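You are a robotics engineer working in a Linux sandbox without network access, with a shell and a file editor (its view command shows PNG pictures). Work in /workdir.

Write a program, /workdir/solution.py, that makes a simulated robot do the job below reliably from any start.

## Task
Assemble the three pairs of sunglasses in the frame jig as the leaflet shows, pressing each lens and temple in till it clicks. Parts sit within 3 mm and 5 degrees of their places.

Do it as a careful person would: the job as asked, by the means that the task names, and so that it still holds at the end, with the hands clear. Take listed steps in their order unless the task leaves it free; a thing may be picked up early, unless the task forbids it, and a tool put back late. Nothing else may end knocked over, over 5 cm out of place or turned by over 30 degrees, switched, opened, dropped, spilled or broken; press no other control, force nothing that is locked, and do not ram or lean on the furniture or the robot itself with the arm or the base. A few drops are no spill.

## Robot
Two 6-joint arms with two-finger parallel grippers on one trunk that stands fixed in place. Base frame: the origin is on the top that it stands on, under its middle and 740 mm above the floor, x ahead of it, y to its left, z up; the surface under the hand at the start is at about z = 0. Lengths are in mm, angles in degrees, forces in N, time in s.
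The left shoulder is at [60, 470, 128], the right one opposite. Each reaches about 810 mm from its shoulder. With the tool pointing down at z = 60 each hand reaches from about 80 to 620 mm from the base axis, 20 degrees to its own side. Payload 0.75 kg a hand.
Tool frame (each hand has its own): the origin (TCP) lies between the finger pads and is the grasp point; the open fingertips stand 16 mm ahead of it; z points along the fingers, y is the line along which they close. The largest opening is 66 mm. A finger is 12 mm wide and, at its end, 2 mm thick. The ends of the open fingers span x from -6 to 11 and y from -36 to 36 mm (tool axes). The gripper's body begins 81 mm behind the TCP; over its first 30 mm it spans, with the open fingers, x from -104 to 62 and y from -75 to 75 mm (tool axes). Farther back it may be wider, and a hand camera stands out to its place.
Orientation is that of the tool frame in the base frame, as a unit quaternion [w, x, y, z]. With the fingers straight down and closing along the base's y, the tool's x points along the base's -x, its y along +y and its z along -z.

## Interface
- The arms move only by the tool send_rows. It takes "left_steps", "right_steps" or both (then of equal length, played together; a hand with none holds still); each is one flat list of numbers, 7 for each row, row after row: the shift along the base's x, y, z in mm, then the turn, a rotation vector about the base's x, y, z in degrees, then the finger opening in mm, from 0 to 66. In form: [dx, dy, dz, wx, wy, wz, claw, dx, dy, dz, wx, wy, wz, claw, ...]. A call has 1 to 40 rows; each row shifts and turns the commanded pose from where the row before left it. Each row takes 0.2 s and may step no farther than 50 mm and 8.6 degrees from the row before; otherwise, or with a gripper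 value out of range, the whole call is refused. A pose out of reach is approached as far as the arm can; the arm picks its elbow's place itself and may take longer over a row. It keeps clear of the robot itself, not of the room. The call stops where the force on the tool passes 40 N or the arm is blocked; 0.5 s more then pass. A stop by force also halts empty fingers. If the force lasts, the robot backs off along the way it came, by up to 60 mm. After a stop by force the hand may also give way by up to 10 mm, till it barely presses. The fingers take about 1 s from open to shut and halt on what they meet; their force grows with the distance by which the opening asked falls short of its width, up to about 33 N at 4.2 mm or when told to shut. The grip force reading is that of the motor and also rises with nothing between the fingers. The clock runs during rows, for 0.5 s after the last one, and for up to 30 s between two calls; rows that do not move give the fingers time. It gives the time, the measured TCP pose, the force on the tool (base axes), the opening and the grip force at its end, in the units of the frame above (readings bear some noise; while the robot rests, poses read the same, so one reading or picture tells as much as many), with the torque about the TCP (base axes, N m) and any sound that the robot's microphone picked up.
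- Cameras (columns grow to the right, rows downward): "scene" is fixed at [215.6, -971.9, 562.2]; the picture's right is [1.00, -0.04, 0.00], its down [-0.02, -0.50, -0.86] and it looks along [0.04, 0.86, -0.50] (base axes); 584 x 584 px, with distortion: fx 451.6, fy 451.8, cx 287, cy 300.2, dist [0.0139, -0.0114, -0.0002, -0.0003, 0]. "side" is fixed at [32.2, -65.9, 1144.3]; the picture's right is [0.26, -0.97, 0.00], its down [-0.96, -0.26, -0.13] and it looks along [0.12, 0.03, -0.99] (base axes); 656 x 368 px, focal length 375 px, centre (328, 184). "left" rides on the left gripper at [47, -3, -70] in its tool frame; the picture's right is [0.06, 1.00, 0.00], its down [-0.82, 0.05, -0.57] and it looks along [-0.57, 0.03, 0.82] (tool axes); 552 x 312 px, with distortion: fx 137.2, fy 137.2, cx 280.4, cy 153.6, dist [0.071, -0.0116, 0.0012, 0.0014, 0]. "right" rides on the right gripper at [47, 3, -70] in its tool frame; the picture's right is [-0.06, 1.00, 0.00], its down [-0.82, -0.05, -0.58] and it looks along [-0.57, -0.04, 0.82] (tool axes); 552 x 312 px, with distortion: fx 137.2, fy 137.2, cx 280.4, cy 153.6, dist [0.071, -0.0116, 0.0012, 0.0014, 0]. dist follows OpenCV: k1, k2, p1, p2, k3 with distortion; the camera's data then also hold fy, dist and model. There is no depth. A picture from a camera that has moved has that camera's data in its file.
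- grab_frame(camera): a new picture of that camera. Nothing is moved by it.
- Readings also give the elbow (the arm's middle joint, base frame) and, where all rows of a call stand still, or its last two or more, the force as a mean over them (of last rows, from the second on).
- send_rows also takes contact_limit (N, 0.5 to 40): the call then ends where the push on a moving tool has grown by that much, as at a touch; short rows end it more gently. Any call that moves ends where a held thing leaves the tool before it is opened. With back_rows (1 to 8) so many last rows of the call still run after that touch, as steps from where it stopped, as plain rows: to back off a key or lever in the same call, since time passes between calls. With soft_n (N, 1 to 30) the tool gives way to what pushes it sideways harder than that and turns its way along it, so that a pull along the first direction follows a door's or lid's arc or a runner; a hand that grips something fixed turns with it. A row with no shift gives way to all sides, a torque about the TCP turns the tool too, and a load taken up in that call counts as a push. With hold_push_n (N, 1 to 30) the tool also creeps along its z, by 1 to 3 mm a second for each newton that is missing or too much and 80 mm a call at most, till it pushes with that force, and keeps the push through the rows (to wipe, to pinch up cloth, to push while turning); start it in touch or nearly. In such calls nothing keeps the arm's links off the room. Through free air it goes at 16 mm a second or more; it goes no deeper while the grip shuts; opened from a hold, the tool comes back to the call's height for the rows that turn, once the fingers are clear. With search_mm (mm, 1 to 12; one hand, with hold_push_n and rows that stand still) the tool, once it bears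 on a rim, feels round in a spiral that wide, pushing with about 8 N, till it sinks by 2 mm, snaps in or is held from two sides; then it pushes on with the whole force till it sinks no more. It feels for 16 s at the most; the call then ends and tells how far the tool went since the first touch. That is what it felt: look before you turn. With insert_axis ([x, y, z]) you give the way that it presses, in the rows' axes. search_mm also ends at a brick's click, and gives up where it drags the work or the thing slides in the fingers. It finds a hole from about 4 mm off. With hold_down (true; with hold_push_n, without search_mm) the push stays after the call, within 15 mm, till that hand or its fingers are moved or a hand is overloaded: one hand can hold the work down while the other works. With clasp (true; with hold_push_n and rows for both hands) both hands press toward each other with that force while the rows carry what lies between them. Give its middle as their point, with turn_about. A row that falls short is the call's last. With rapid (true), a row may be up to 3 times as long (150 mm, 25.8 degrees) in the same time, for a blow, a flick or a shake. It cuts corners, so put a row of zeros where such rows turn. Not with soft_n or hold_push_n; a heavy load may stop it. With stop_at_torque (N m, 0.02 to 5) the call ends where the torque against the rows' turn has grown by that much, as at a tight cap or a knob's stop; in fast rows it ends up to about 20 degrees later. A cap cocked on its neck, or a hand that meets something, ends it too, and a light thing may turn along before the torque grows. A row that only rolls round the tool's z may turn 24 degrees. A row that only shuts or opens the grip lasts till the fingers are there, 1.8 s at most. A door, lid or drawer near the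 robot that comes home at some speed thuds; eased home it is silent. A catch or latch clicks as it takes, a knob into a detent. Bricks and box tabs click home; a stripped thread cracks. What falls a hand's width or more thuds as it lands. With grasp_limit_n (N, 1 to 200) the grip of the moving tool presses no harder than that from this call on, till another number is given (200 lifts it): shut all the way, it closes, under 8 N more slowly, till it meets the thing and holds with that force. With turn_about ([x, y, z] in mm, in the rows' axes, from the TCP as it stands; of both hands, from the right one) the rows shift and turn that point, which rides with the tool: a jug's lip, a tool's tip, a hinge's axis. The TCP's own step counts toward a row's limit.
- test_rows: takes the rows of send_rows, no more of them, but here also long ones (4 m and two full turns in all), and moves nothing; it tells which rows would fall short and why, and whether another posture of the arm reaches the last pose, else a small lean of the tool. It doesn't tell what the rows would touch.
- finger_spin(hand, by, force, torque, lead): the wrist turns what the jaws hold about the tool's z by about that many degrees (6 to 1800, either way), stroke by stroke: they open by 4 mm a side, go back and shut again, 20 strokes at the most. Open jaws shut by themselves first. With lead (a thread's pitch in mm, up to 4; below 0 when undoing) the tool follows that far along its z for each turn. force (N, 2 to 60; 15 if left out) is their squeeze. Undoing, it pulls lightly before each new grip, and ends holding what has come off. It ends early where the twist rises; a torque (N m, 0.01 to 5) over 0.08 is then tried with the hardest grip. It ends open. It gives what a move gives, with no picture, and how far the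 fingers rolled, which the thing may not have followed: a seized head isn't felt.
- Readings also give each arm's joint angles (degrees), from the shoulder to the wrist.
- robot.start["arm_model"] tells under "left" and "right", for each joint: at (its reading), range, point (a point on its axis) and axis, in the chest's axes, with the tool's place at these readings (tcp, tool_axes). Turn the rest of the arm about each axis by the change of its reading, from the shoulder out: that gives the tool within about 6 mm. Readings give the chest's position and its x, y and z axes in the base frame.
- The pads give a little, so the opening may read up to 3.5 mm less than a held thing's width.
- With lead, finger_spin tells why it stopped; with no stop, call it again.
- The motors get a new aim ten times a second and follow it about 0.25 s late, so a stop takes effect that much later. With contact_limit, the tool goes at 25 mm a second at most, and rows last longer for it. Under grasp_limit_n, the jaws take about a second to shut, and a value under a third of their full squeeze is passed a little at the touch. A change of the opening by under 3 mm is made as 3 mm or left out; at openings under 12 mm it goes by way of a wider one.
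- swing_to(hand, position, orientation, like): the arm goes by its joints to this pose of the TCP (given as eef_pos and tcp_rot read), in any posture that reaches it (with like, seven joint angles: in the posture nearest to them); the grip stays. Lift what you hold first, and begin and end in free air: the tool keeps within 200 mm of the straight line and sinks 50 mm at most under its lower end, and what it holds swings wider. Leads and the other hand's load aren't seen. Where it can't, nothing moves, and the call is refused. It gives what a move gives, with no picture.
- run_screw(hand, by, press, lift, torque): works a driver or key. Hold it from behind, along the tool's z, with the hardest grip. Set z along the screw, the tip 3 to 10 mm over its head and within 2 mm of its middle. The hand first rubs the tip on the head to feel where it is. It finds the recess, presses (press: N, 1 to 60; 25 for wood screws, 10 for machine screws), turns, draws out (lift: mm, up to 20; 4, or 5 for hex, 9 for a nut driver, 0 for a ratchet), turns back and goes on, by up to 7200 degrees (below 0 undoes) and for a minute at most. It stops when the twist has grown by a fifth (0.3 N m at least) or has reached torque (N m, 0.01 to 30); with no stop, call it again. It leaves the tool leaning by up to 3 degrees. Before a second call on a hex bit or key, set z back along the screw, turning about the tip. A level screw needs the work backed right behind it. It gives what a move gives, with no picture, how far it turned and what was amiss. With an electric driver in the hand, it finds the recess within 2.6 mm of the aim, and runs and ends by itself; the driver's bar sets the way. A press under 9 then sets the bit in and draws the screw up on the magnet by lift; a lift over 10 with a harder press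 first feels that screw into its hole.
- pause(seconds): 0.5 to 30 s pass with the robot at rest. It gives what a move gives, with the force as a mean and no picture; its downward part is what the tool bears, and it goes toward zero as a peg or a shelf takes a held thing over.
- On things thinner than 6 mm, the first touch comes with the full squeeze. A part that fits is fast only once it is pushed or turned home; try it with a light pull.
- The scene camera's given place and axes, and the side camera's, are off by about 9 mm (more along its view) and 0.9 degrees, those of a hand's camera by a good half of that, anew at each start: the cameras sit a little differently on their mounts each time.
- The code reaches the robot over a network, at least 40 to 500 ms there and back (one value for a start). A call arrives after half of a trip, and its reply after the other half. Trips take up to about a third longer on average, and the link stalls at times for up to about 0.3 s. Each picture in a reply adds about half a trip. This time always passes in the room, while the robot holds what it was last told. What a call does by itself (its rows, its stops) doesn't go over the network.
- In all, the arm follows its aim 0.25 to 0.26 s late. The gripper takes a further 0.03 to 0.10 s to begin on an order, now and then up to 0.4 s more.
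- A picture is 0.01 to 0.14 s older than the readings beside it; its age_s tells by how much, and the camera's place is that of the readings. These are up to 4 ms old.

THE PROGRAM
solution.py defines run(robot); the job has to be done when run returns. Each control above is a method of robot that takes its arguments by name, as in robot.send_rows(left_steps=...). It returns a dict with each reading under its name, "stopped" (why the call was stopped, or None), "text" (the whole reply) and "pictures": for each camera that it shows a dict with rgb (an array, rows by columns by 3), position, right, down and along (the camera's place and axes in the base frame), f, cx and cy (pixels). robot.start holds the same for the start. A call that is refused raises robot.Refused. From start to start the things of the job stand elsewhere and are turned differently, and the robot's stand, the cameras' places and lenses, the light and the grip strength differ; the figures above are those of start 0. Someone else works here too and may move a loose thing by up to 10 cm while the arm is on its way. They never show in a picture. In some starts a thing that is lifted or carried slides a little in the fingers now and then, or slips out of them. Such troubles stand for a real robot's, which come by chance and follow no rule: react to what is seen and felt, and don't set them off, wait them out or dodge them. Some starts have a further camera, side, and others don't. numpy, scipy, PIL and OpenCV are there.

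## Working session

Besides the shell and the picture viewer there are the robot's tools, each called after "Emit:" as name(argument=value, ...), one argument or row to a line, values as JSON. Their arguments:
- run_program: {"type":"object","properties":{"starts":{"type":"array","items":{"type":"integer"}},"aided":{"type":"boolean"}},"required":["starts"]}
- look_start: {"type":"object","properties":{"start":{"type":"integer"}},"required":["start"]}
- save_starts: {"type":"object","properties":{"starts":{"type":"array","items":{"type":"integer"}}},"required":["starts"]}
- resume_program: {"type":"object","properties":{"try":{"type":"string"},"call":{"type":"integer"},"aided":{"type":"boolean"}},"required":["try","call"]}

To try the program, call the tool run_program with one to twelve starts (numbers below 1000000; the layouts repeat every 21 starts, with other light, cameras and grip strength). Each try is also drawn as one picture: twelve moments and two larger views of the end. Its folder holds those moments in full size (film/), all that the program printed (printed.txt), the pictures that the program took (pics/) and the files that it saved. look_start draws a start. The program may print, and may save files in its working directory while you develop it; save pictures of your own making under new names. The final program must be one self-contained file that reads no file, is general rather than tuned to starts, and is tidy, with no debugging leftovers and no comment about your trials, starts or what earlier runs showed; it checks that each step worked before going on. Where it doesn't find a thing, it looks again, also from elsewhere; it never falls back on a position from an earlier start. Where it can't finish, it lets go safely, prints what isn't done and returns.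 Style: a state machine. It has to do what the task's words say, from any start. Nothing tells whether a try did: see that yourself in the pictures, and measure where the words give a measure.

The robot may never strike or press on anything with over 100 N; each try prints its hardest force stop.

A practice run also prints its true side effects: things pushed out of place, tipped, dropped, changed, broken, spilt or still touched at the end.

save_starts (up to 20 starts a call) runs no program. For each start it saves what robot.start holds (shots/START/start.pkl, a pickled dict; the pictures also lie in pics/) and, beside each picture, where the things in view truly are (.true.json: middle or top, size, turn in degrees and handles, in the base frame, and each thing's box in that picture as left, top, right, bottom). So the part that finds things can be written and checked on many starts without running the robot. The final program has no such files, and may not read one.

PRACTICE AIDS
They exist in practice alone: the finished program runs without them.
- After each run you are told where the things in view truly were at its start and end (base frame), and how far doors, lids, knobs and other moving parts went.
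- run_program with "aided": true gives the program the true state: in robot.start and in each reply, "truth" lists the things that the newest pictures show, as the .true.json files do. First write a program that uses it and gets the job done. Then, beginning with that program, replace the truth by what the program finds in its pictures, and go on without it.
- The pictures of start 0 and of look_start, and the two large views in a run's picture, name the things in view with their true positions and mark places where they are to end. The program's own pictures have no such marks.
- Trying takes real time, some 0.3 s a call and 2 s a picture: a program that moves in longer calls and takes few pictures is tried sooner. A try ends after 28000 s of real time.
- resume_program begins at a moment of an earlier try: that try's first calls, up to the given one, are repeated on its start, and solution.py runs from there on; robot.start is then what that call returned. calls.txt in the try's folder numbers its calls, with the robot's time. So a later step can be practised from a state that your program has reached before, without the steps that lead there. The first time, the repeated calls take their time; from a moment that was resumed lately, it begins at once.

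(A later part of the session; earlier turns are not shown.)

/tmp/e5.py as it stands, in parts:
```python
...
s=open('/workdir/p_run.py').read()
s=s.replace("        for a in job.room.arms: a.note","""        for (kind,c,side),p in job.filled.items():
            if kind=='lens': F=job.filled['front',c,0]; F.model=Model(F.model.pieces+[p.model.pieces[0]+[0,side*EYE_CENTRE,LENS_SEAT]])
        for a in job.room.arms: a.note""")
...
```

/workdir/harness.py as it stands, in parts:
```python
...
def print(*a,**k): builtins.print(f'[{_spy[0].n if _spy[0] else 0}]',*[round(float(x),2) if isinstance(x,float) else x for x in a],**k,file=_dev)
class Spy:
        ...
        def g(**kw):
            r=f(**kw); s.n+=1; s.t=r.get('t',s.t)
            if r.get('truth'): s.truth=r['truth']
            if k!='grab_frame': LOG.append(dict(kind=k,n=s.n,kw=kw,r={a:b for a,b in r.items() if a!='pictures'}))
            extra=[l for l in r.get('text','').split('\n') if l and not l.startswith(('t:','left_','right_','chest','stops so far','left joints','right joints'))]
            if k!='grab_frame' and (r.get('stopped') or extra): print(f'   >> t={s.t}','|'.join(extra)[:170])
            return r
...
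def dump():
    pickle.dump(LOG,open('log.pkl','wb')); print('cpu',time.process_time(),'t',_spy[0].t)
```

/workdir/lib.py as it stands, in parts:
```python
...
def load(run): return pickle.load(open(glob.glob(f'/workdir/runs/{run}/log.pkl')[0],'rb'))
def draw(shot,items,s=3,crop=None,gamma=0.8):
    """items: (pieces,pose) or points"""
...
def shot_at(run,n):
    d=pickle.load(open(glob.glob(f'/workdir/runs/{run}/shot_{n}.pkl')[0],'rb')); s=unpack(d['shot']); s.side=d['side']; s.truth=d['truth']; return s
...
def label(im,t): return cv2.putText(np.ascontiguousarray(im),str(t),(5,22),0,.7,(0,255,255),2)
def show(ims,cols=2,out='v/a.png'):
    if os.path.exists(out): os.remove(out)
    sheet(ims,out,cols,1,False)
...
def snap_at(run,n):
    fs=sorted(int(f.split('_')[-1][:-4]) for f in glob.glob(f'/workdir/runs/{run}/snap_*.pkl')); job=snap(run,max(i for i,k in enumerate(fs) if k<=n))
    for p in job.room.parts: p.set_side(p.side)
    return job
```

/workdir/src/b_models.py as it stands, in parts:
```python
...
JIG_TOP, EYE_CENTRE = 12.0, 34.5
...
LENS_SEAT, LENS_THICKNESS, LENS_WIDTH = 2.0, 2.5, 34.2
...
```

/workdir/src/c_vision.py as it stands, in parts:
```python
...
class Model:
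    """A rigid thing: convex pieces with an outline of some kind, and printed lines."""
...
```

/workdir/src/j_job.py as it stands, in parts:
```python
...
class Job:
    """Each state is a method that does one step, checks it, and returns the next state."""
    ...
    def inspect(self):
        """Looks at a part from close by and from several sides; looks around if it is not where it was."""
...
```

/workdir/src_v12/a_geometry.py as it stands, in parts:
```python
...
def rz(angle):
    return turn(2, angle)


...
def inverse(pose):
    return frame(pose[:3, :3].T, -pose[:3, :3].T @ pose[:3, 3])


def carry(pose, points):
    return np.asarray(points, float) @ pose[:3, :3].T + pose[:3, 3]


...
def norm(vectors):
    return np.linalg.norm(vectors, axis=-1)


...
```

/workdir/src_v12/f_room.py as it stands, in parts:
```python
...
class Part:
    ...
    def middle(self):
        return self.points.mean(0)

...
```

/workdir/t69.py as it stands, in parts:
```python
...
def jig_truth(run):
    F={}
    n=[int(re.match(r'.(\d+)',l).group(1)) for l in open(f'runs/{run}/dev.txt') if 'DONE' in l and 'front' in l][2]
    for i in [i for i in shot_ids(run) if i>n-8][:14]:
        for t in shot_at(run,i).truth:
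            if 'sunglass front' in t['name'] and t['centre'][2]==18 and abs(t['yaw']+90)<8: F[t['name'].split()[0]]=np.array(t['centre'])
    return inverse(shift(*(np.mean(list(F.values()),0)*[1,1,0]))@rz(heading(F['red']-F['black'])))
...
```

View /workdir/v/a.png

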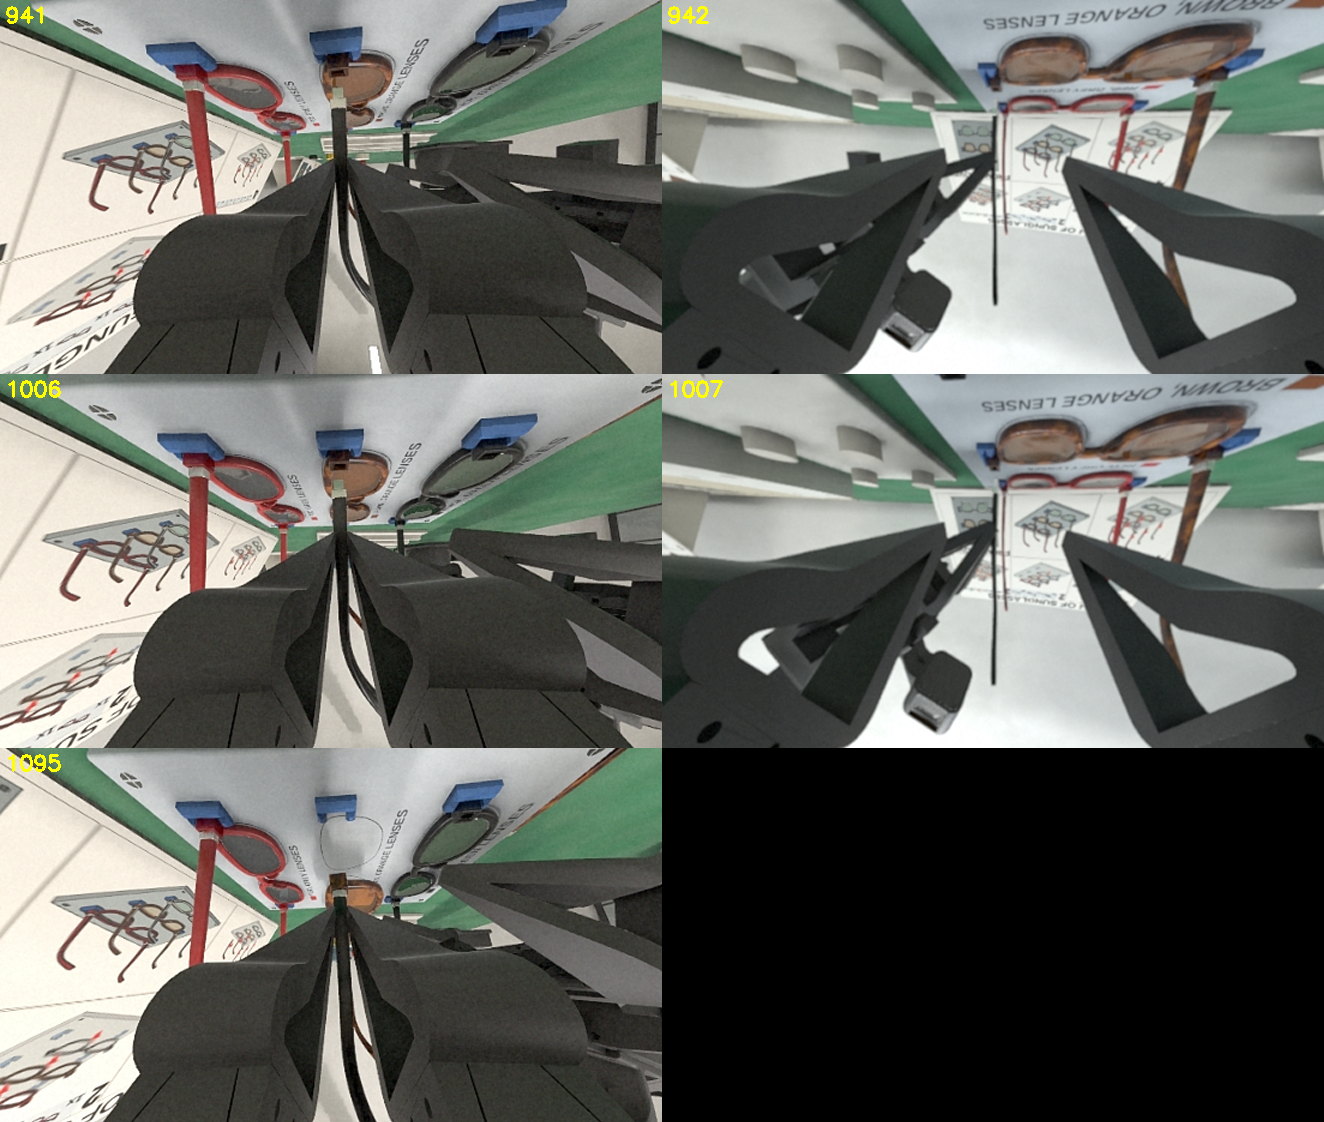

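```bash
cd /workdir && cat t71.py; cat src/c_vision.py
```

```text
from t69 import *
import multiprocessing as mp
def offline(c):
    job,part,room=c['job'],c['part'],c['job'].room; g=Job.inspect.__globals__
    for (kind,col,side),p in job.filled.items():
        if kind=='lens': F=job.filled['front',col,0]; F.model=Model(F.model.pieces+[p.model.pieces[0]+[0,side*EYE_CENTRE,LENS_SEAT]])
    g['close_ups']=lambda *a:c['shots']; room.park=lambda a:None; g['print']=lambda *a,**k:None
    for s in c['shots']: s.n=0
    job.part=part; t0=time.time()
    for k in range(2):
        job.inspect()
        if part.known or part not in room.parts: break
    arm=room.arms[1]; t=c['t']; B=jig_truth(c['run']); P=carry(B,t['centre']); pts=carry(part.pose,np.concatenate(part.model.pieces)); mid=(pts.min(0)+pts.max(0))/2
    if part.kind=='lens':
        yaw=(heading(part.pose[:3,0])-heading(B[:3,0])-t['yaw']-90+180)%360-180; tilt=np.degrees(np.arccos(part.pose[2,2]))
        extra=f"yaw {yaw:5.0f} tilt {tilt:3.0f}/{t['tilt']} side {part.side} lft {part.leftness:.2f} seen {leftness(part,without(screened(c['shots'],room.fixtures),[o for o in room.parts if o is not part and o.kind!='front'])):.2f}"
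    else: mid=part.middle; extra=f"yaw {heading(part.pose[:3,2]):.0f} face {part.face} true {t['yaw']} {t['tilt']}"
    return f"{c['run'][4:]} {c['n']} {c['nm'][:12]} looks {k+1} {'known' if part.known else 'open ' if part in room.parts else 'lost '} q {part.quality:.2f} err {(mid-P).round(1)} {extra} {time.time()-t0:.0f}s"
if __name__=='__main__':
    C=cases(*sys.argv[1:])
    def f(i): return offline(C[i])
    with mp.Pool(2) as p:
        import builtins
        for r in p.map(f,range(len(C)),1): builtins.print(r)
# ---------------------------------------------------------------- pictures

def whole(image):
    """Mask of all of a picture but its border."""
    return np.pad(np.ones((image.shape[0] - 4, image.shape[1] - 4), np.uint8), 2)


class Shot:
    """A picture with its lens and the camera's pose.

    free marks the pixels that may be used; surface holds the height of the fixture that a pixel shows.
    """

    def __init__(self, picture):
        self.rgb = np.asarray(picture["rgb"], np.float32)
        self.focal = np.array([picture["f"], picture.get("fy", picture["f"])])
        self.centre = np.array([picture["cx"], picture["cy"]])
        self.distortion = np.array(picture.get("dist", np.zeros(5)), float)
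        u, _, v = np.linalg.svd(np.array([picture[k] for k in ("right", "down", "along")]).T)
        self.pose = frame(u @ v, picture["position"])
        self.free, self.surface = whole(self.rgb), None

    def flat(self, points):
        """Points on the ideal picture plane at distance 1."""
        local = (points - self.pose[:3, 3]) @ self.pose[:3, :3]
        return local[..., :2] / np.maximum(local[..., 2:], 1.0)

    def bend(self, flat):
        k1, k2, p1, p2, k3 = self.distortion
        x, y = np.clip(flat[..., 0], -30, 30), np.clip(flat[..., 1], -30, 30)
        r2 = np.minimum(x * x + y * y, 5.0)
        gain = 1 + r2 * (k1 + r2 * (k2 + r2 * k3))
        bent = np.stack([x * gain + 2 * p1 * x * y + p2 * (r2 + 2 * x * x),
                         y * gain + 2 * p2 * x * y + p1 * (r2 + 2 * y * y)], -1)
        return bent * self.focal + self.centre

    def pixels(self, points):
        return self.bend(self.flat(points))

    def sample(self, pixels, image=None):
        """Values at a two-dimensional array of pixels."""
        image = self.rgb if image is None else image
        return cv2.remap(image, pixels.astype(np.float32), None, cv2.INTER_LINEAR)

    def sees(self, pixels, heights):
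        """Whether things at some heights can be seen at pixels."""
        column = np.clip(np.rint(pixels[..., 0]), 0, self.free.shape[1] - 1).astype(int)
        row = np.clip(np.rint(pixels[..., 1]), 0, self.free.shape[0] - 1).astype(int)
        return (self.free[row, column] > 0) & (self.surface is None or self.surface[row, column] < heights + 6)

    def shows(self, points):
        return self.sees(self.pixels(points), points[..., 2])

    def cover(self, pieces, pose, margin=0):
        """Mask of the pixels that convex pieces cover."""
        mask = np.zeros_like(self.free)
        steps = np.linspace(0, 1, 4, endpoint=False)[:, None]
        for piece in pieces:
            corners = carry(pose, piece)
            if ((corners - self.pose[:3, 3]) @ self.pose[:3, 2]).max() < 1:
                continue
            hull = cv2.convexHull(np.clip(self.flat(corners), -30, 30).astype(np.float32))[:, 0]
            rim = hull[:, None] + steps * (np.roll(hull, -1, 0) - hull)[:, None]
            cv2.fillPoly(mask, [np.rint(self.bend(rim.reshape(-1, 2))).astype(np.int32)], 1)
        return cv2.dilate(mask, np.ones((2 * margin + 1,) * 2, np.uint8))


def greenness(rgb):
    return rgb[..., 1] - 0.65 * rgb[..., 0] - 0.35 * rgb[..., 2]


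def is_mat(rgb):
    return greenness(rgb) > 0.2 * rgb[..., 1] + 4


# ---------------------------------------------------------------- fitting models to pictures

def outline_edges(shot, pieces, corners, spacing):
    """Places on the outline of a union of convex pieces: two corners each and the first one's share."""
    flat = (np.clip(shot.flat(corners), -4, 4) * shot.focal).astype(np.float32)
    low = flat.min(0) - 3
    canvas = np.zeros(np.ceil(2 * (flat.max(0) + 3 - low))[::-1].astype(int), np.uint8)
    starts, ends, first = [], [], 0
    for piece in pieces:
        hull = first + cv2.convexHull(flat[first:first + len(piece)], returnPoints=False)[:, 0]
        cv2.fillConvexPoly(canvas, np.rint(32 * (flat[hull] - low)).astype(np.int32), 1, shift=4)
        starts.append(hull)
        ends.append(np.roll(hull, -1))
        first += len(piece)
    starts, ends = np.concatenate(starts), np.concatenate(ends)
    marks = np.cumsum(norm(flat[ends] - flat[starts])) / spacing
    places = np.arange(0.5, marks[-1])
    edge = np.searchsorted(marks, places)
    share = ((marks[edge] - places) / np.diff(marks, prepend=0)[edge])[:, None]
    a, b = starts[edge], ends[edge]
    along = unit(flat[b] - flat[a])
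    beside = share * flat[a] + (1 - share) * flat[b] + 1.3 * along[:, ::-1] * [1, -1]
    column, row = np.rint(2 * (beside - low)).astype(int).T
    keep = (canvas[row, column] == 0) & (np.abs(flat[np.c_[a, b]]).max((1, 2)) < 3.9 * shot.focal[0])
    return a[keep], b[keep], share[keep]


def silhouette(shot, pieces, pose, spacing=3.0):
    """Points on the outline of a union of convex pieces, with tangents that run clockwise."""
    corners = carry(pose, np.concatenate(pieces))
    a, b, share = outline_edges(shot, pieces, corners, spacing)
    return share * corners[a] + (1 - share) * corners[b], unit(corners[b] - corners[a])


def search_lines(shot, points, tangents, kind, reach):
    """Candidate edges on short lines across an outline: their offsets (pixels) and strengths.

    Kinds: a "dark" or a faintly "tinted" thing on any ground, a "pale" thing on the mat, a thin printed "line".
    """
    pixels = shot.pixels(points)
    slopes = np.stack([shot.pixels(points + 0.1 * axis) - pixels for axis in np.eye(3)], -1) * 10
    along = unit(np.einsum("nij,nj->ni", slopes, tangents))
    across = along[:, ::-1] * [1, -1]
    keep = shot.sees(pixels + 2 * across, points[:, 2]) & shot.sees(pixels - 2 * across, points[:, 2])
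    points, pixels, slopes, along, across = (a[keep] for a in (points, pixels, slopes, along, across))
    if len(points) == 0:
        return None
    offsets = np.arange(-reach - 3, reach + 3.1, 0.5)
    lines = pixels[:, None] + offsets[:, None] * across[:, None]
    colours = sum(shot.sample(lines + side * along[:, None]) for side in (-1, 0, 1)) / 3
    colours = cv2.GaussianBlur(colours, (7, 1), 1.0)
    light = colours[..., 1]
    if kind == "line":
        flanks = np.minimum(light[:, :-8], light[:, 8:])
        signal = (light[:, :-8] + light[:, 8:] - 2 * light[:, 4:-4]) / (flanks + 20) / 0.06
        signal = signal * (flanks > light[:, 4:-4]) * ~is_mat(colours[:, 4:-4])
    else:
        green, on_mat = greenness(colours), is_mat(colours[:, 8:])
        signal = (green[:, 5:-3] - green[:, 3:-5]) / (0.12 * np.maximum(green[:, 8:], 0) + 1.5) * on_mat
        if kind == "tinted":
            signal = np.maximum(signal, (green[:, 7:-1] - green[:, 1:-7]) / (0.13 * np.maximum(green[:, 8:], 0) + 1.5) * on_mat)
        if kind != "pale":
            signal += (light[:, 5:-3] - light[:, 3:-5]) / (0.1 * light[:, 8:] + 3) * ~on_mat
    before, middle, after = signal[:, :-2], signal[:, 1:-1], signal[:, 2:]
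    peak = (middle > before) & (middle >= after) & (middle > 0.4) & shot.sees(lines[:, 5:-5], points[:, 2:])
    fine = 0.25 * (after - before) / np.maximum(2 * middle - before - after, 1e-6)
    strength = np.where(peak, middle**2 / (middle**2 + 1), 0)
    return points, np.einsum("ni,nij->nj", across, slopes), offsets[5:-5] + peak * fine, strength


class Model:
    """A rigid thing: convex pieces with an outline of some kind, and printed lines."""

    def __init__(self, pieces, kind="dark", lines=None, spacing=3.0):
        self.pieces, self.kind, self.lines, self.spacing = pieces, kind, lines, spacing

    def observe(self, shot, pose, reach):
        """Groups of search lines, each with whether its outline may look swollen by blur."""
        outline = silhouette(shot, self.pieces, pose, self.spacing)
        groups = [(search_lines(shot, *outline, self.kind, reach), 1.0)]
        if self.lines is not None:
            points, tangents = carry(pose, self.lines[0]), self.lines[1] @ pose[:3, :3].T
            groups.append((search_lines(shot, points, tangents, "line", reach), 0.0))
        return [(*group, swells) for group, swells in groups if group is not None]


class Fit:
    def __init__(self, pose, score=0.0, count=0, certainty=np.zeros((6, 6))):
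        self.pose, self.score, self.count, self.certainty = pose, score, count, certainty


def fit(observe, pose, prior, widths=(4, 2, 1, 0.7), centre=None):
    """Pose at which a model's outline lies on the pictures' edges, drawn towards a prior.

    observe(pose, reach) gives the groups of search lines; widths (pixels) go from coarse to fine.
    The score is the share of the outline that found an edge.
    """
    centre = pose if centre is None else centre
    result = Fit(pose)
    for width in widths:
        groups = observe(pose, np.ceil(2.2 * width + 0.4))
        if sum(len(group[0]) for group in groups) < 8:
            return Fit(pose)
        points, slopes, offsets, strength = (np.concatenate([g[k] for g in groups]) for k in range(4))
        swelling = np.concatenate([np.tile(g[4] * row, (len(g[0]), 1))
                                   for g, row in zip(groups, np.eye(len(groups)))])
        jacobian = np.c_[slopes, np.radians(np.cross(points - pose[:3, 3], slopes)), swelling]
        pull = np.eye(jacobian.shape[1]) * 30
        pull[:6, :6] = prior
        goal = np.r_[difference(centre, pose), np.zeros(len(groups))]
        step = np.zeros(len(goal))
        for _ in range(5):
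            near = strength * np.exp(-0.5 * ((offsets - (jacobian @ step)[:, None]) / width) ** 2)
            total = near.sum(1)
            target = (near * offsets).sum(1) / (total + 1e-9)
            found = total / (total + 0.15)
            weighted = jacobian.T * (found / width**2)
            normal = weighted @ jacobian
            step = np.linalg.solve(normal + pull, weighted @ target + pull @ goal)
        pose = nudged(pose, step)
        result = Fit(pose, float(np.minimum(found / 0.8, 1).mean()), len(points), normal[:6, :6])
    return result


# ---------------------------------------------------------------- searching in views from above

class Chart:
    """A level grid of cells on which pictures are laid out as if seen from straight above."""

    def __init__(self, xs, ys, cell):
        self.cell = cell
        self.grid = np.stack(np.meshgrid(np.arange(*xs, cell), np.arange(*ys, cell), indexing="ij"), -1)

    def points(self, height):
        return np.dstack([self.grid, np.full(self.grid.shape[:2], height)])

    def view(self, shot, height, image=None):
        """The picture's values at the cells, and which cells it shows."""
        pixels = shot.pixels(self.points(height))
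        return shot.sample(pixels, image), shot.sees(pixels, height)

    def sweep(self, layers, stamps, yaws):
        """Best score and its yaw at each cell; each layer has a stamp of points and weights."""
        best, best_yaw = np.full(self.grid.shape[:2], -np.inf), np.zeros(self.grid.shape[:2])
        for yaw in yaws:
            total = 0
            for layer, (points, weights) in zip(layers, stamps):
                cells = np.rint(points @ rz(yaw)[:2, :2].T / self.cell).astype(int)
                reach = np.abs(cells).max(0)
                kernel = np.zeros(2 * reach + 1, np.float32)
                np.add.at(kernel, tuple((cells + reach).T), weights)
                total = total + cv2.filter2D(np.float32(layer), -1, kernel, borderType=cv2.BORDER_CONSTANT)
            best, best_yaw = np.maximum(best, total), np.where(total > best, yaw, best_yaw)
        return best, best_yaw

    def peaks(self, score, yaw, count, apart):
        """The highest peaks, each as its score and a pose on the mat."""
        size = 2 * int(apart / self.cell) + 1
        rows, columns = np.nonzero(score >= cv2.dilate(score, np.ones((size, size), np.uint8)))
        order = np.argsort(-score[rows, columns])[:count]
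        return [(score[r, c], shift(*self.grid[r, c]) @ rz(yaw[r, c])) for r, c in zip(rows[order], columns[order])]


def edge_stamp(corners, band):
    """Stamp of a rectangle: plus just inside its edges, minus just outside."""
    low, high = corners[:, :2].min(0), corners[:, :2].max(0)
    points = box(*[np.arange(a - band, b + band, 1.5) for a, b in zip(low, high)], [0])[:, :2]
    depth = np.minimum(points - low, high - points).min(1)
    rim = np.abs(depth) < band
    return points[rim], np.sign(depth[rim]) / rim.sum()


def paleness(rgb):
    """1 on the white and grey fixtures, -1 on the mat, 0 on the rest."""
    mat = is_mat(rgb)
    return np.where(mat, -1.0, (rgb.min(-1) > 100) * 1.0)


def find_fingers(shot, opening):
    """Coarse shift of the fingers from their nominal place before the camera, by the edges of their tips."""
    points, tangents = silhouette(shot, fingers(opening), np.eye(4), 2.5)
    near_tip = (points[:, 2] > -12) | ((points[:, 0] < -2) & (points[:, 2] > -25))
    points, tangents = points[near_tip], tangents[near_tip]
    across = 1.3 * unit(np.cross(tangents, points - shot.pose[:3, 3]))
    light = np.log(cv2.GaussianBlur(shot.rgb[..., 1], None, 1.2) + 10)
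    sideways = np.arange(-16, 16.1, 1.6)
    shifts = box(sideways, sideways, np.arange(-30, 30.1, 2.0)) @ shot.pose[:3, :3].T
    moved = points + shifts[:, None]
    contrast = shot.sample(shot.pixels(moved + across), light) - shot.sample(shot.pixels(moved - across), light)
    return shift(*shifts[np.clip(contrast, -0.4, 0.4).sum(1).argmax()])


def fit_fingers(shots, pose):
    """Pose of the fingers in pictures whose poses are given in the tool's frame."""
    def observe(pose, reach):
        groups = []
        for shot in shots:
            points, tangents = silhouette(shot, fingers(shot.opening), pose, 4.0)
            blade = points[:, 2] - pose[2, 3] > -53
            groups.append(search_lines(shot, points[blade], tangents[blade], "dark", reach))
        return [(*group, 1.0) for group in groups if group is not None]
    return fit(observe, pose, information(5, 5, 5, 0.6, 0.6, 0.6), (5, 4, 3, 2, 1, 0.7, 0.7), np.eye(4))


def fit_jig(shot, guess):
    return fit(lambda pose, reach: JIG.observe(shot, pose, reach), guess,
               information(15, 15, 12, 3, 3, 4), (4, 3, 2, 1.5, 1, 0.7))


def find_jig(shot):
    """Fit of the jig anywhere in a picture."""
    chart = Chart((-280, 320), (-400, 400), 3.0)
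    rgb, seen = chart.view(shot, JIG_TOP + 3)
    blue = (rgb[..., 2] - rgb[..., 0] > 0.35 * rgb[..., 2] + 5) & (rgb[..., 2] > 1.1 * rgb[..., 1])
    seats = np.concatenate([box(station + np.arange(-1, 24, 3), side * np.arange(66, 79, 3), [0])[:, :2]
                            for station in STATIONS.values() for side in (-1, 1)])
    score, yaw = chart.sweep([paleness(rgb) * seen, blue & seen],
                             [edge_stamp(JIG_PLATE, 12), (seats, 1.5 / len(seats))], np.arange(-24, 25, 2))
    fits = [fit_jig(shot, guess) for _, guess in chart.peaks(score, yaw, 2, 30)]
    return max(fits, key=lambda found: found.score * (found.count > 150))


JIG = Model([JIG_PLATE], "pale", printed_lines(), 6.0)
```

```bash
cd /workdir && cat t69.py; nproc; cat harness.py | head -70; python - <<'EOF'
import pickle
d=pickle.load(open('/workdir/runs/052_start86/shot_901.pkl','rb'))
print(d['truth'][:2] if d['truth'] else None, [t['name'] for t in d['truth']])
EOF
```

```text
from lib import *
import re,sys
names={'red':'grey','brown':'orange','black':'green'}
def cases(pat='045_*',want='lens'):
    out=[]
    for d in sorted(glob.glob('runs/'+pat)):
        run=d.split('/')[1]; L=open(d+'/dev.txt').read().split('\n')
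        for k,l in enumerate(L):
            m=re.match(r'\[(\d+)\] INJECT drop (\w+) (\w+) (-?\d)',l)
            if not m or m.group(3)!=want: continue
            n,c,kind,sd=m.groups(); n=int(n); hand='left' if sd=='1' else 'right'
            nm={'lens':f'{names[c]} {hand}-hand lens','temple':f'{c} {hand}-hand plug-in temple','front':f'{c} sunglass front'}[kind]
            ins=[x for x in L[k:k+14] if '   inspect' in x][0]; ids=eval(re.search(r'\[[\d, ]+\]',ins[6:]).group(0))
            S=[shot_at(run,i) for i in ids]; job=snap_at(run,ids[0]); t=[t for s in S for t in s.truth if t['name']==nm]
            part=[p for p in job.room.loose if not p.known and p.kind==kind and p.colour==c][0]
            out.append(dict(run=run,n=n,shots=S,job=job,part=part,t=t[0] if t else None,nm=nm))
    return out
def jig_truth(run):
    F={}
    n=[int(re.match(r'.(\d+)',l).group(1)) for l in open(f'runs/{run}/dev.txt') if 'DONE' in l and 'front' in l][2]
    for i in [i for i in shot_ids(run) if i>n-8][:14]:
        for t in shot_at(run,i).truth:
            if 'sunglass front' in t['name'] and t['centre'][2]==18 and abs(t['yaw']+90)<8: F[t['name'].split()[0]]=np.array(t['centre'])
    return inverse(shift(*(np.mean(list(F.values()),0)*[1,1,0]))@rz(heading(F['red']-F['black'])))
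if __name__=='__main__':
    ims=[]
    for c in cases():
        arm=c['job'].room.arms[1]; P=carry(arm.mount,c['t']['centre']); s=c['shots'][0]; u=s.pixels(P[None])[0]
        im=cv2.getRectSubPix(pic(s,2.5),(300,260),tuple(map(float,u*2.5))); ims.append(label(im,f"{c['run'][9:]} {c['n']}"))
    show(ims,6)
2
"""dev only: logging wrapper; exec'd after the sources"""
import pickle,time,os,builtins,traceback
np.set_printoptions(precision=2,suppress=True,linewidth=200)
cv2.setNumThreads(1)
LOG=[]; _dev=open('dev.txt','w',buffering=1); _spy=[None]
def print(*a,**k): builtins.print(f'[{_spy[0].n if _spy[0] else 0}]',*[round(float(x),2) if isinstance(x,float) else x for x in a],**k,file=_dev)
class Spy:
    def __init__(s,robot,n=0): s.r=robot; s.start=robot.start; s.Refused=robot.Refused; s.n=n; s.truth=robot.start.get('truth'); s.t=robot.start.get('t',0); _spy[0]=s
    def __getattr__(s,k):
        f=getattr(s.r,k)
        def g(**kw):
            r=f(**kw); s.n+=1; s.t=r.get('t',s.t)
            if r.get('truth'): s.truth=r['truth']
            if k!='grab_frame': LOG.append(dict(kind=k,n=s.n,kw=kw,r={a:b for a,b in r.items() if a!='pictures'}))
            extra=[l for l in r.get('text','').split('\n') if l and not l.startswith(('t:','left_','right_','chest','stops so far','left joints','right joints'))]
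            if k!='grab_frame' and (r.get('stopped') or extra): print(f'   >> t={s.t}','|'.join(extra)[:170])
            return r
        return g
_look=Arm.look
def pack(s):
    d=dict(s.__dict__); d['rgb']=d['rgb'].astype(np.uint8); return d
def look(self,*a,**k):
    shot=_look(self,*a,**k); shot.n=self.robot.n
    pickle.dump(dict(side=self.side,shot=pack(shot),truth=self.robot.truth),open(f'shot_{shot.n}.pkl','wb')); return shot
Arm.look=look
def dump():
    pickle.dump(LOG,open('log.pkl','wb')); print('cpu',time.process_time(),'t',_spy[0].t)
[{'name': 'black sunglass front', 'centre': [276.0, 19.0, 18.0], 'size': [141.0, 47.0, 12.0], 'yaw': -90.0, 'tilt': 0, 'foot_top_z': [12.0, 24.0]}, {'name': 'brown sunglass front', 'centre': [355.0, 21.0, 18.0], 'size': [141.0, 47.0, 12.0], 'yaw': -90.0, 'tilt': 0, 'foot_top_z': [12.0, 24.0]}] ['black sunglass front', 'brown sunglass front', 'red sunglass front', 'green left-hand lens', 'green right-hand lens', 'orange left-hand lens', 'orange right-hand lens', 'grey left-hand lens', 'grey right-hand lens', 'black left-hand plug-in temple', 'black right-hand plug-in temple', 'brown left-hand plug-in temple', 'brown right-hand plug-in temple', 'red left-hand plug-in temple', 'red right-hand plug-in temple', 'lens rest']
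```

```bash
cd /workdir && cp -r src src_v13 && cat > t79.py <<'EOF'
"""offline benchmark of temple inspections"""
from t69 import *
import multiprocessing as mp, builtins
def all_cases(pats,hard=True):
    out=[]
    for d in sorted(sum([glob.glob('runs/'+p) for p in pats],[])):
        run=d.split('/')[1]; L=open(d+'/dev.txt').read().split('\n')
        for k,l in enumerate(L):
            m=re.match(r'\[(\d+)\]\s+inspect (\w+) temple (-?\d) (\[[\d, ]+\]) (-?[\d.]+)',l)
            if m and (float(m.group(5))<0.72)==hard: out.append((run,eval(m.group(4)),float(m.group(5))))
    return out
def judge(part,S,B):
    T={t['name']:t for s in S for t in s.truth if 'temple' in t['name'] and 'plug-in' in t['name'] and t['centre'][2]<80}
    pts=carry(part.pose,np.concatenate(part.model.pieces)); best=(999,'-',0)
    for nm,t in T.items():
        R=B@rz(t['yaw']); loc=carry(inverse(R),pts); mid=carry(R,(loc.min(0)+loc.max(0))/2)
        e=norm(mid-carry(B,t['centre']))+abs(np.ptp(loc[:,:2],axis=0).max()-max(t['size'][:2]))*.3
        best=min(best,(e,nm.split(' plug')[0],0))
    return best
def offline(c):
    run,ids,q0=c
    S=[shot_at(run,i) for i in ids]; job=snap_at(run,ids[0]); room=job.room; g=Job.inspect.__globals__
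    for (kind,col,side),p in job.filled.items():
        if kind=='lens': F=job.filled['front',col,0]; F.model=Model(F.model.pieces+[p.model.pieces[0]+[0,side*EYE_CENTRE,LENS_SEAT]])
    unknown=[p for p in room.loose if not p.known]
    if not unknown: return None
    part=max(unknown,key=lambda part:(part.kind=='front',part.kind=='lens',part.quality))
    if part.kind!='temple': return None
    g['close_ups']=lambda *a:S; room.park=lambda a:None; g['print']=lambda *a,**k:None
    job.part=part; t0=time.time(); looks=part.looks; job.inspect()
    try: B=jig_truth(run)
    except Exception: return None
    e,nm,_=judge(part,S,B)
    return dict(run=run,n=ids[-1],q0=q0,looks=looks,state='known' if part.known else 'open' if part in room.parts else 'lost',q=part.quality,err=e,nm=nm,red=part.redness,mid=part.middle.round(),t=time.time()-t0)
def fmt(r): return f"{r['run'][:3]}_{r['run'][9:]} {r['n']} l{r['looks']} {r['state']} q {r['q0']:.2f}>{r['q']:.2f} err {r['err']:.0f} {r['nm']} red {r['red']:.2f} {r['mid']}"
if __name__=='__main__':
    C=all_cases(['047_*','052_*'],sys.argv[2:]!=['easy']); 
    if sys.argv[2:]==['easy']: C=C[::4]
    builtins.print(len(C))
    with mp.Pool(2) as p: R=[r for r in p.map(offline,C,1) if r]
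    pickle.dump(R,open(f'v/bench_{sys.argv[1]}.pkl','wb'))
    from collections import Counter
    builtins.print(Counter((r['state'],bool(r['err']<8)) for r in R), sum(r['t'] for r in R))
EOF
time python t79.py base
```

```text
80
Counter({('known', False): 46, ('open', False): 33, ('lost', False): 1}) 597.1125931739807
real	5m1.616s
user	9m51.921s
sys	0m1.117s
```

```bash
cd /workdir && python - <<'EOF'
from t79 import *
R=pickle.load(open('v/bench_base.pkl','rb'))
for r in R[:12]: print(fmt(r))
s=shot_at('052_start86',901); print([t for t in s.truth if 'temple' in t['name']]); print(jig_truth('052_start86'), inverse(snap_at('052_start86',901).room.arms[1].mount))
EOF
```

```text
047_64 151 l0 known q 0.71>0.71 err 30 brown left-hand red 0.91 [-128. -372.    4.]
047_69 150 l0 known q 0.71>0.71 err 35 red right-hand red 1.94 [-145. -358.    4.]
047_69 158 l0 known q 0.70>0.70 err 30 brown right-hand red 1.02 [ 159. -277.    5.]
047_69 167 l0 open q 0.55>0.74 err 37 brown left-hand red 0.00 [ -86. -443.    2.]
047_69 657 l1 open q 0.50>0.90 err 33 brown left-hand red 0.99 [ -86. -437.    2.]
047_69 695 l0 open q 0.29>1.01 err 30 brown left-hand red 1.02 [-216. -280.    3.]
047_73 158 l0 open q 0.44>0.44 err 42 brown left-hand red 0.00 [  55. -116.   10.]
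047_73 166 l1 known q 0.45>0.45 err 41 brown left-hand red 1.00 [  55. -115.    9.]
047_75 164 l0 known q 0.57>0.57 err 33 red left-hand red 1.81 [-120.  -91.   14.]
047_79 815 l0 open q 0.26>0.69 err 229 black right-hand red 1.02 [-219. -445.    3.]
047_79 817 l2 known q 0.00>0.74 err 90 brown right-hand red 1.20 [ -88. -345.   71.]
047_79 825 l2 known q 0.38>0.61 err 210 brown right-hand red 0.31 [-184. -449.   16.]
[{'name': 'black left-hand plug-in temple', 'centre': [271.0, 80.0, 92.0], 'size': [16.0, 41.0, 147.0], 'yaw': -92.0, 'tilt': 0, 'foot_top_z': [18.0, 165.0]}, {'name': 'black right-hand plug-in temple', 'centre': [311.0, -377.0, 3.0], 'size': [16.0, 41.0, 147.0], 'yaw': -112.0, 'tilt': 88, 'foot_top_z': [-12.0, 17.0]}, {'name': 'brown left-hand plug-in temple', 'centre': [350.0, 81.0, 92.0], 'size': [16.0, 41.0, 147.0], 'yaw': -93.0, 'tilt': 0, 'foot_top_z': [18.0, 165.0]}, {'name': 'brown right-hand plug-in temple', 'centre': [234.0, -72.0, 3.0], 'size': [16.0, 41.0, 147.0], 'yaw': 167.0, 'tilt': 88, 'foot_top_z': [-12.0, 17.0]}, {'name': 'red left-hand plug-in temple', 'centre': [430.0, 80.0, 92.0], 'size': [16.0, 41.0, 147.0], 'yaw': -92.0, 'tilt': 0, 'foot_top_z': [18.0, 165.0]}, {'name': 'red right-hand plug-in temple', 'centre': [431.0, -40.0, 92.0], 'size': [16.0, 41.0, 147.0], 'yaw': -90.0, 'tilt': 0, 'foot_top_z': [18.0, 165.0]}]
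[[   1.     -0.01    0.   -355.2 ]
 [   0.01    1.      0.    -21.9 ]
 [   0.      0.      1.      0.  ]
 [   0.      0.      0.      1.  ]] [[  1.     0.     0.   351.71]
 [ -0.     1.     0.    19.57]
 [  0.     0.     1.    -0.47]
 [  0.     0.     0.     1.  ]]
```

```bash
cd /workdir && python - <<'EOF'
import re
s=open('t79.py').read()
a=s.index("    pts=carry(part.pose"); b=s.index("    return best")
s=s[:a]+"""    mid=carry(part.pose,(-16.7,-5.4*part.side,73.3)); best=(999,'-',0)
    for nm,t in T.items(): best=min(best,(norm(mid-carry(B,t['centre'])),nm.split(' plug')[0],0))
"""+s[b:]
s=s.replace("mid=part.middle.round(),","mid=part.middle.round(),pose=part.pose,side=part.side,ids=ids,")
open('t79.py','w').write(s)
EOF
(python t79.py base > v/bench.txt 2>&1 &) ; cat > t77.py <<'EOF'
from lib import *
run='052_start86'
job=snap_at(run,902); p=[p for p in job.room.loose if abs(p.redness-0.48)<.01][0]
ims=[label(draw(shot_at(run,n),[(p.model.pieces,p.pose)],1.3),n) for n in (895,897,899,901)]
show(ims)
EOF
python t77.py
```

```text
(no output)
```

View /workdir/v/a.png

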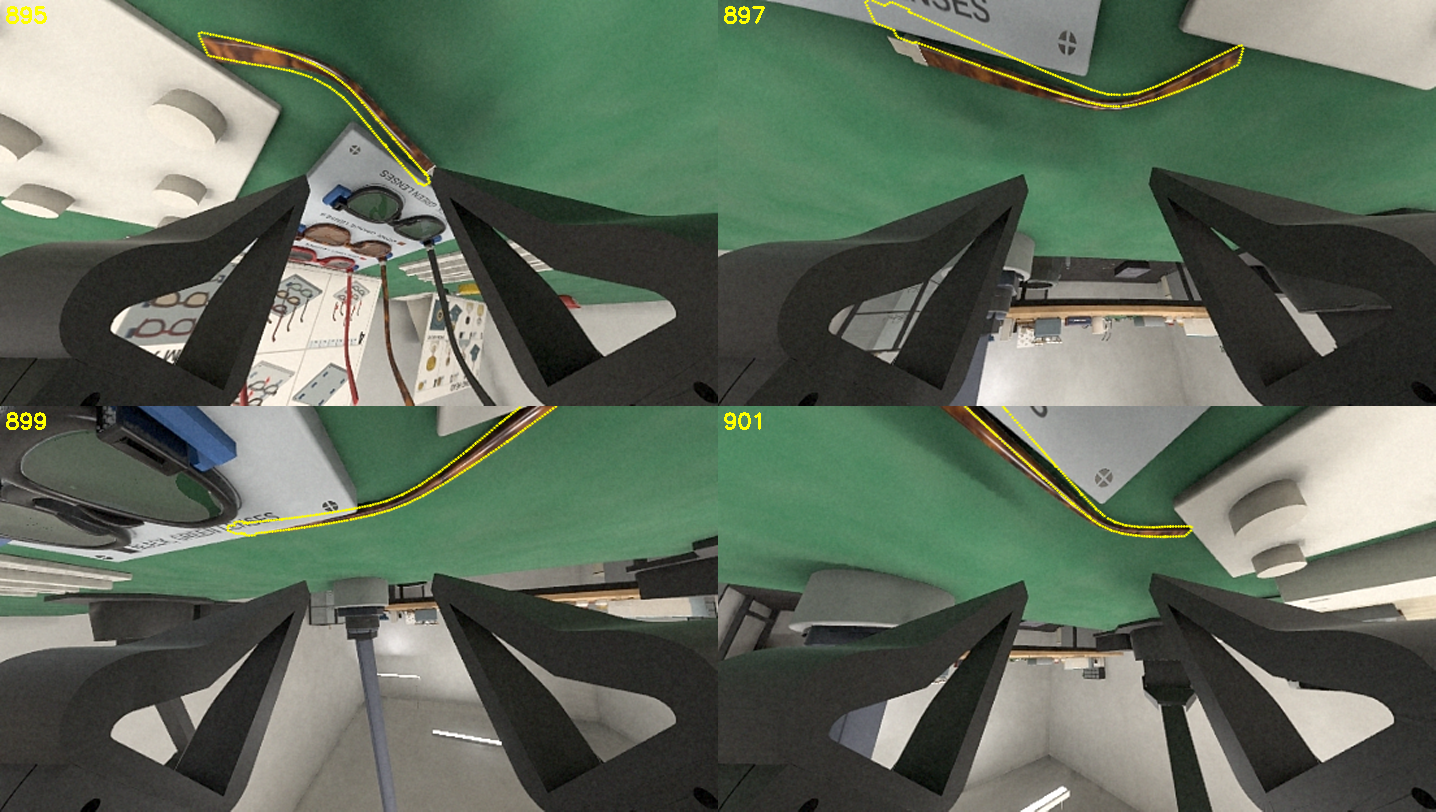

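```bash
cd /workdir && sleep 240; cat v/bench.txt; python - <<'EOF'
from t79 import *
R=pickle.load(open('v/bench_base.pkl','rb'))
for r in R:
    if r['err']>=5: print(fmt(r))
EOF
```

```text
80
047_64 151 l0 known q 0.71>0.71 err 30 brown left-hand red 0.91 [-128. -372.    4.]
047_69 150 l0 known q 0.71>0.71 err 35 red right-hand red 1.94 [-145. -358.    4.]
047_69 158 l0 known q 0.70>0.70 err 30 brown right-hand red 1.02 [ 159. -277.    5.]
047_69 167 l0 open q 0.55>0.74 err 37 brown left-hand red 0.00 [ -86. -443.    2.]
047_69 657 l1 open q 0.50>0.90 err 33 brown left-hand red 0.99 [ -86. -437.    2.]
047_69 695 l0 open q 0.29>1.01 err 30 brown left-hand red 1.02 [-216. -280.    3.]
047_73 158 l0 open q 0.44>0.44 err 42 brown left-hand red 0.00 [  55. -116.   10.]
047_73 166 l1 known q 0.45>0.45 err 41 brown left-hand red 1.00 [  55. -115.    9.]
047_75 164 l0 known q 0.57>0.57 err 33 red left-hand red 1.81 [-120.  -91.   14.]
047_79 815 l0 open q 0.26>0.69 err 229 black right-hand red 1.02 [-219. -445.    3.]
047_79 817 l2 known q 0.00>0.74 err 90 brown right-hand red 1.20 [ -88. -345.   71.]
047_79 825 l2 known q 0.38>0.61 err 210 brown right-hand red 0.31 [-184. -449.   16.]
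047_79 1078 l0 known q 0.68>0.68 err 33 brown right-hand red 0.82 [ -60. -312.   32.]
047_79 1096 l0 known q 0.70>0.70 err 33 brown right-hand red 0.90 [ -57. -312.   32.]
047_79 1114 l0 known q 0.68>0.68 err 33 brown right-hand red 0.88 [ -56. -311.   32.]
047_79 1132 l0 known q 0.70>0.70 err 33 brown right-hand red 0.88 [ -55. -311.   32.]
047_80 122 l0 known q 0.60>0.60 err 30 black left-hand red 0.56 [ 220. -275.    6.]
047_81 154 l0 known q 0.55>0.55 err 30 black left-hand red 0.52 [  -6. -114.    2.]
047_82 166 l0 known q 0.68>0.68 err 32 black left-hand red 0.56 [ 178. -383.    2.]
052_104 729 l0 open q 0.23>0.46 err 213 black left-hand red 0.60 [ 39. 169.   5.]
052_104 739 l1 open q 0.07>0.73 err 280 black left-hand red 0.60 [ 31. 245.  21.]
052_104 747 l2 known q 0.23>0.61 err 260 black left-hand red 0.60 [ 16. 216.  21.]
052_104 769 l0 open q 0.12>0.52 err 144 black left-hand red 0.60 [ 23. 112.  19.]
052_104 773 l2 known q 0.01>0.67 err 442 black left-hand red 0.46 [-169.  325.   25.]
052_104 783 l2 known q 0.34>0.59 err 210 black left-hand red 0.42 [-49. 116.  15.]
052_104 835 l0 known q 0.48>0.61 err 36 black left-hand red 0.61 [84. 15. 19.]
052_104 887 l0 known q 0.52>1.04 err 29 brown right-hand red 1.03 [ 178. -231.    3.]
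052_84 682 l0 known q 0.67>0.67 err 30 red left-hand red 1.68 [109. 123.   9.]
052_84 859 l0 open q 0.02>0.47 err 29 brown right-hand red 1.00 [-44.  17.  15.]
052_84 863 l1 known q 0.64>0.64 err 28 brown right-hand red 0.97 [-45.  20.  15.]
052_86 138 l0 known q 0.69>0.69 err 35 black left-hand red 0.60 [   4. -447.    3.]
052_86 901 l0 known q 0.61>0.61 err 34 brown right-hand red 0.48 [-130.  -90.    6.]
052_86 1114 l0 open q 0.28>0.77 err 281 black right-hand red 0.59 [-274. -360.   20.]
052_86 1122 l1 open q 0.23>0.48 err 400 black right-hand red 0.59 [-162. -521.   11.]
052_86 1128 l2 known q 0.29>0.74 err 588 black right-hand red 0.87 [-208. -692.   17.]
052_86 1170 l0 known q 0.59>0.59 err 36 black right-hand red 0.57 [-162. -148.    4.]
052_88 1006 l0 known q 0.70>0.70 err 40 black right-hand red 0.58 [ -17. -191.   16.]
052_91 132 l0 known q 0.71>0.71 err 26 brown left-hand red 1.00 [-169. -105.    4.]
052_91 156 l0 known q 0.63>0.77 err 32 brown right-hand red 1.02 [ 174. -339.    4.]
052_91 164 l0 known q 0.68>0.68 err 32 black left-hand red 0.61 [ 170. -281.    2.]
052_91 773 l0 open q 0.21>0.73 err 42 brown left-hand red 1.00 [ 29. 108.  10.]
052_91 1048 l0 open q 0.03>0.38 err 68 red right-hand red 1.58 [-16.  22.   9.]
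052_91 1056 l1 open q 0.33>0.54 err 197 red right-hand red 1.58 [ 18. 150.   4.]
052_91 1066 l2 known q 0.28>0.37 err 142 red right-hand red 0.43 [47. 95.  7.]
052_91 1106 l0 open q 0.14>0.52 err 123 red right-hand red 0.00 [-52.  94.   8.]
052_91 1110 l2 known q 0.16>0.72 err 402 red right-hand red 0.42 [-192.  318.   24.]
052_91 1120 l2 known q 0.30>0.43 err 221 red right-hand red 0.59 [-62. 177.   5.]
052_91 1158 l0 open q 0.16>0.40 err 296 black right-hand red 0.00 [  88. -715.   17.]
052_91 1651 l0 open q 0.49>0.65 err 33 black right-hand red 0.61 [-151. -167.    8.]
052_91 1659 l1 known q 0.70>0.70 err 34 black right-hand red 0.58 [-151. -168.    9.]
052_91 1679 l0 open q 0.28>0.64 err 69 red right-hand red 0.59 [24. 50. 30.]
052_91 1685 l1 open q 0.05>0.72 err 140 black right-hand red 0.59 [ -45. -111.   10.]
052_91 1693 l2 lost q 0.12>0.12 err 142 black right-hand red 0.59 [ -43. -110.   12.]
052_91 1733 l0 open q 0.16>0.61 err 48 red right-hand red 0.00 [-41.   7.  29.]
052_91 1739 l1 open q 0.20>0.55 err 160 red right-hand red 0.00 [ 57. 125.  14.]
052_91 1749 l2 known q 0.04>0.58 err 38 red right-hand red 1.41 [-4. 17. 19.]
052_91 1757 l0 open q 0.23>0.71 err 213 red right-hand red 0.00 [-17. 185.  20.]
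052_91 1765 l1 open q 0.32>0.52 err 305 red right-hand red 0.00 [  1. 273.  24.]
052_91 1773 l2 known q 0.15>0.60 err 219 red right-hand red 0.61 [ 15. 187.  16.]
052_92 138 l0 known q 0.67>0.67 err 32 black right-hand red 0.58 [ 150. -292.    1.]
052_92 796 l0 open q 0.10>0.70 err 52 black left-hand red 0.63 [ 15. 109.   9.]
052_92 818 l0 known q 0.40>0.87 err 30 black right-hand red 0.58 [ 167. -291.    2.]
052_93 562 l0 open q 0.03>0.70 err 40 red left-hand red 1.66 [ 15. 138.   5.]
052_93 572 l1 known q 0.23>0.74 err 26 red left-hand red 1.73 [ 31. 125.   9.]
052_93 822 l0 open q 0.12>0.89 err 29 brown right-hand red 0.97 [-193.  -25.    4.]
052_95 166 l0 known q 0.70>0.70 err 31 black left-hand red 0.56 [  73. -401.    5.]
052_95 889 l0 open q 0.02>0.61 err 45 brown right-hand red 0.95 [  14. -124.   10.]
052_95 898 l1 open q 0.17>0.55 err 33 brown right-hand red 0.95 [  -8. -114.   13.]
052_95 906 l2 known q 0.55>0.55 err 33 brown right-hand red 0.92 [  -8. -114.   13.]
052_97 122 l0 known q 0.67>0.67 err 42 brown left-hand red 1.02 [ 187. -410.    3.]
052_97 146 l0 known q 0.69>0.75 err 59 black left-hand red 0.53 [155.   7.   0.]
052_97 154 l0 known q 0.53>0.53 err 32 red right-hand red 1.75 [ -35. -423.    4.]
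052_97 162 l0 open q 0.26>0.69 err 125 red right-hand red 0.00 [ -41. -542.   10.]
052_97 170 l1 open q 0.24>0.82 err 286 red right-hand red 0.00 [-166. -658.   20.]
052_97 607 l0 known q 0.35>0.97 err 29 black left-hand red 0.58 [-223. -154.    2.]
052_97 625 l0 known q 0.59>0.59 err 32 red right-hand red 1.72 [ -37. -426.    3.]
052_97 665 l0 known q 0.48>0.66 err 31 red left-hand red 1.70 [   8. -440.    2.]
052_97 744 l0 open q 0.03>0.98 err 26 black left-hand red 0.58 [-27. 136.   3.]
052_98 680 l0 open q 0.03>0.78 err 40 black left-hand red 0.56 [-125.   24.   13.]
052_98 941 l0 open q 0.04>0.67 err 29 black right-hand red 0.57 [-182.  -25.    2.]
```

```bash
cd /workdir && sleep 45; cat v/bench.txt; python - <<'EOF'
from t79 import *
R=pickle.load(open('v/bench_base.pkl','rb'))
print(sorted(int(r['err']) for r in R))
EOF
```

```text
80
Counter({('known', True): 35, ('open', False): 21, ('open', True): 12, ('known', False): 11, ('lost', False): 1}) 542.1926896572113
[0, 0, 0, 1, 1, 1, 1, 1, 1, 1, 1, 1, 1, 1, 1, 1, 1, 1, 1, 1, 2, 2, 2, 2, 2, 2, 2, 2, 2, 2, 2, 2, 2, 2, 2, 2, 2, 2, 2, 2, 3, 3, 3, 4, 5, 5, 5, 12, 16, 21, 22, 30, 40, 49, 73, 92, 101, 105, 112, 118, 120, 136, 167, 182, 182, 184, 186, 192, 192, 193, 232, 250, 252, 254, 269, 277, 370, 371, 411, 561]
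```

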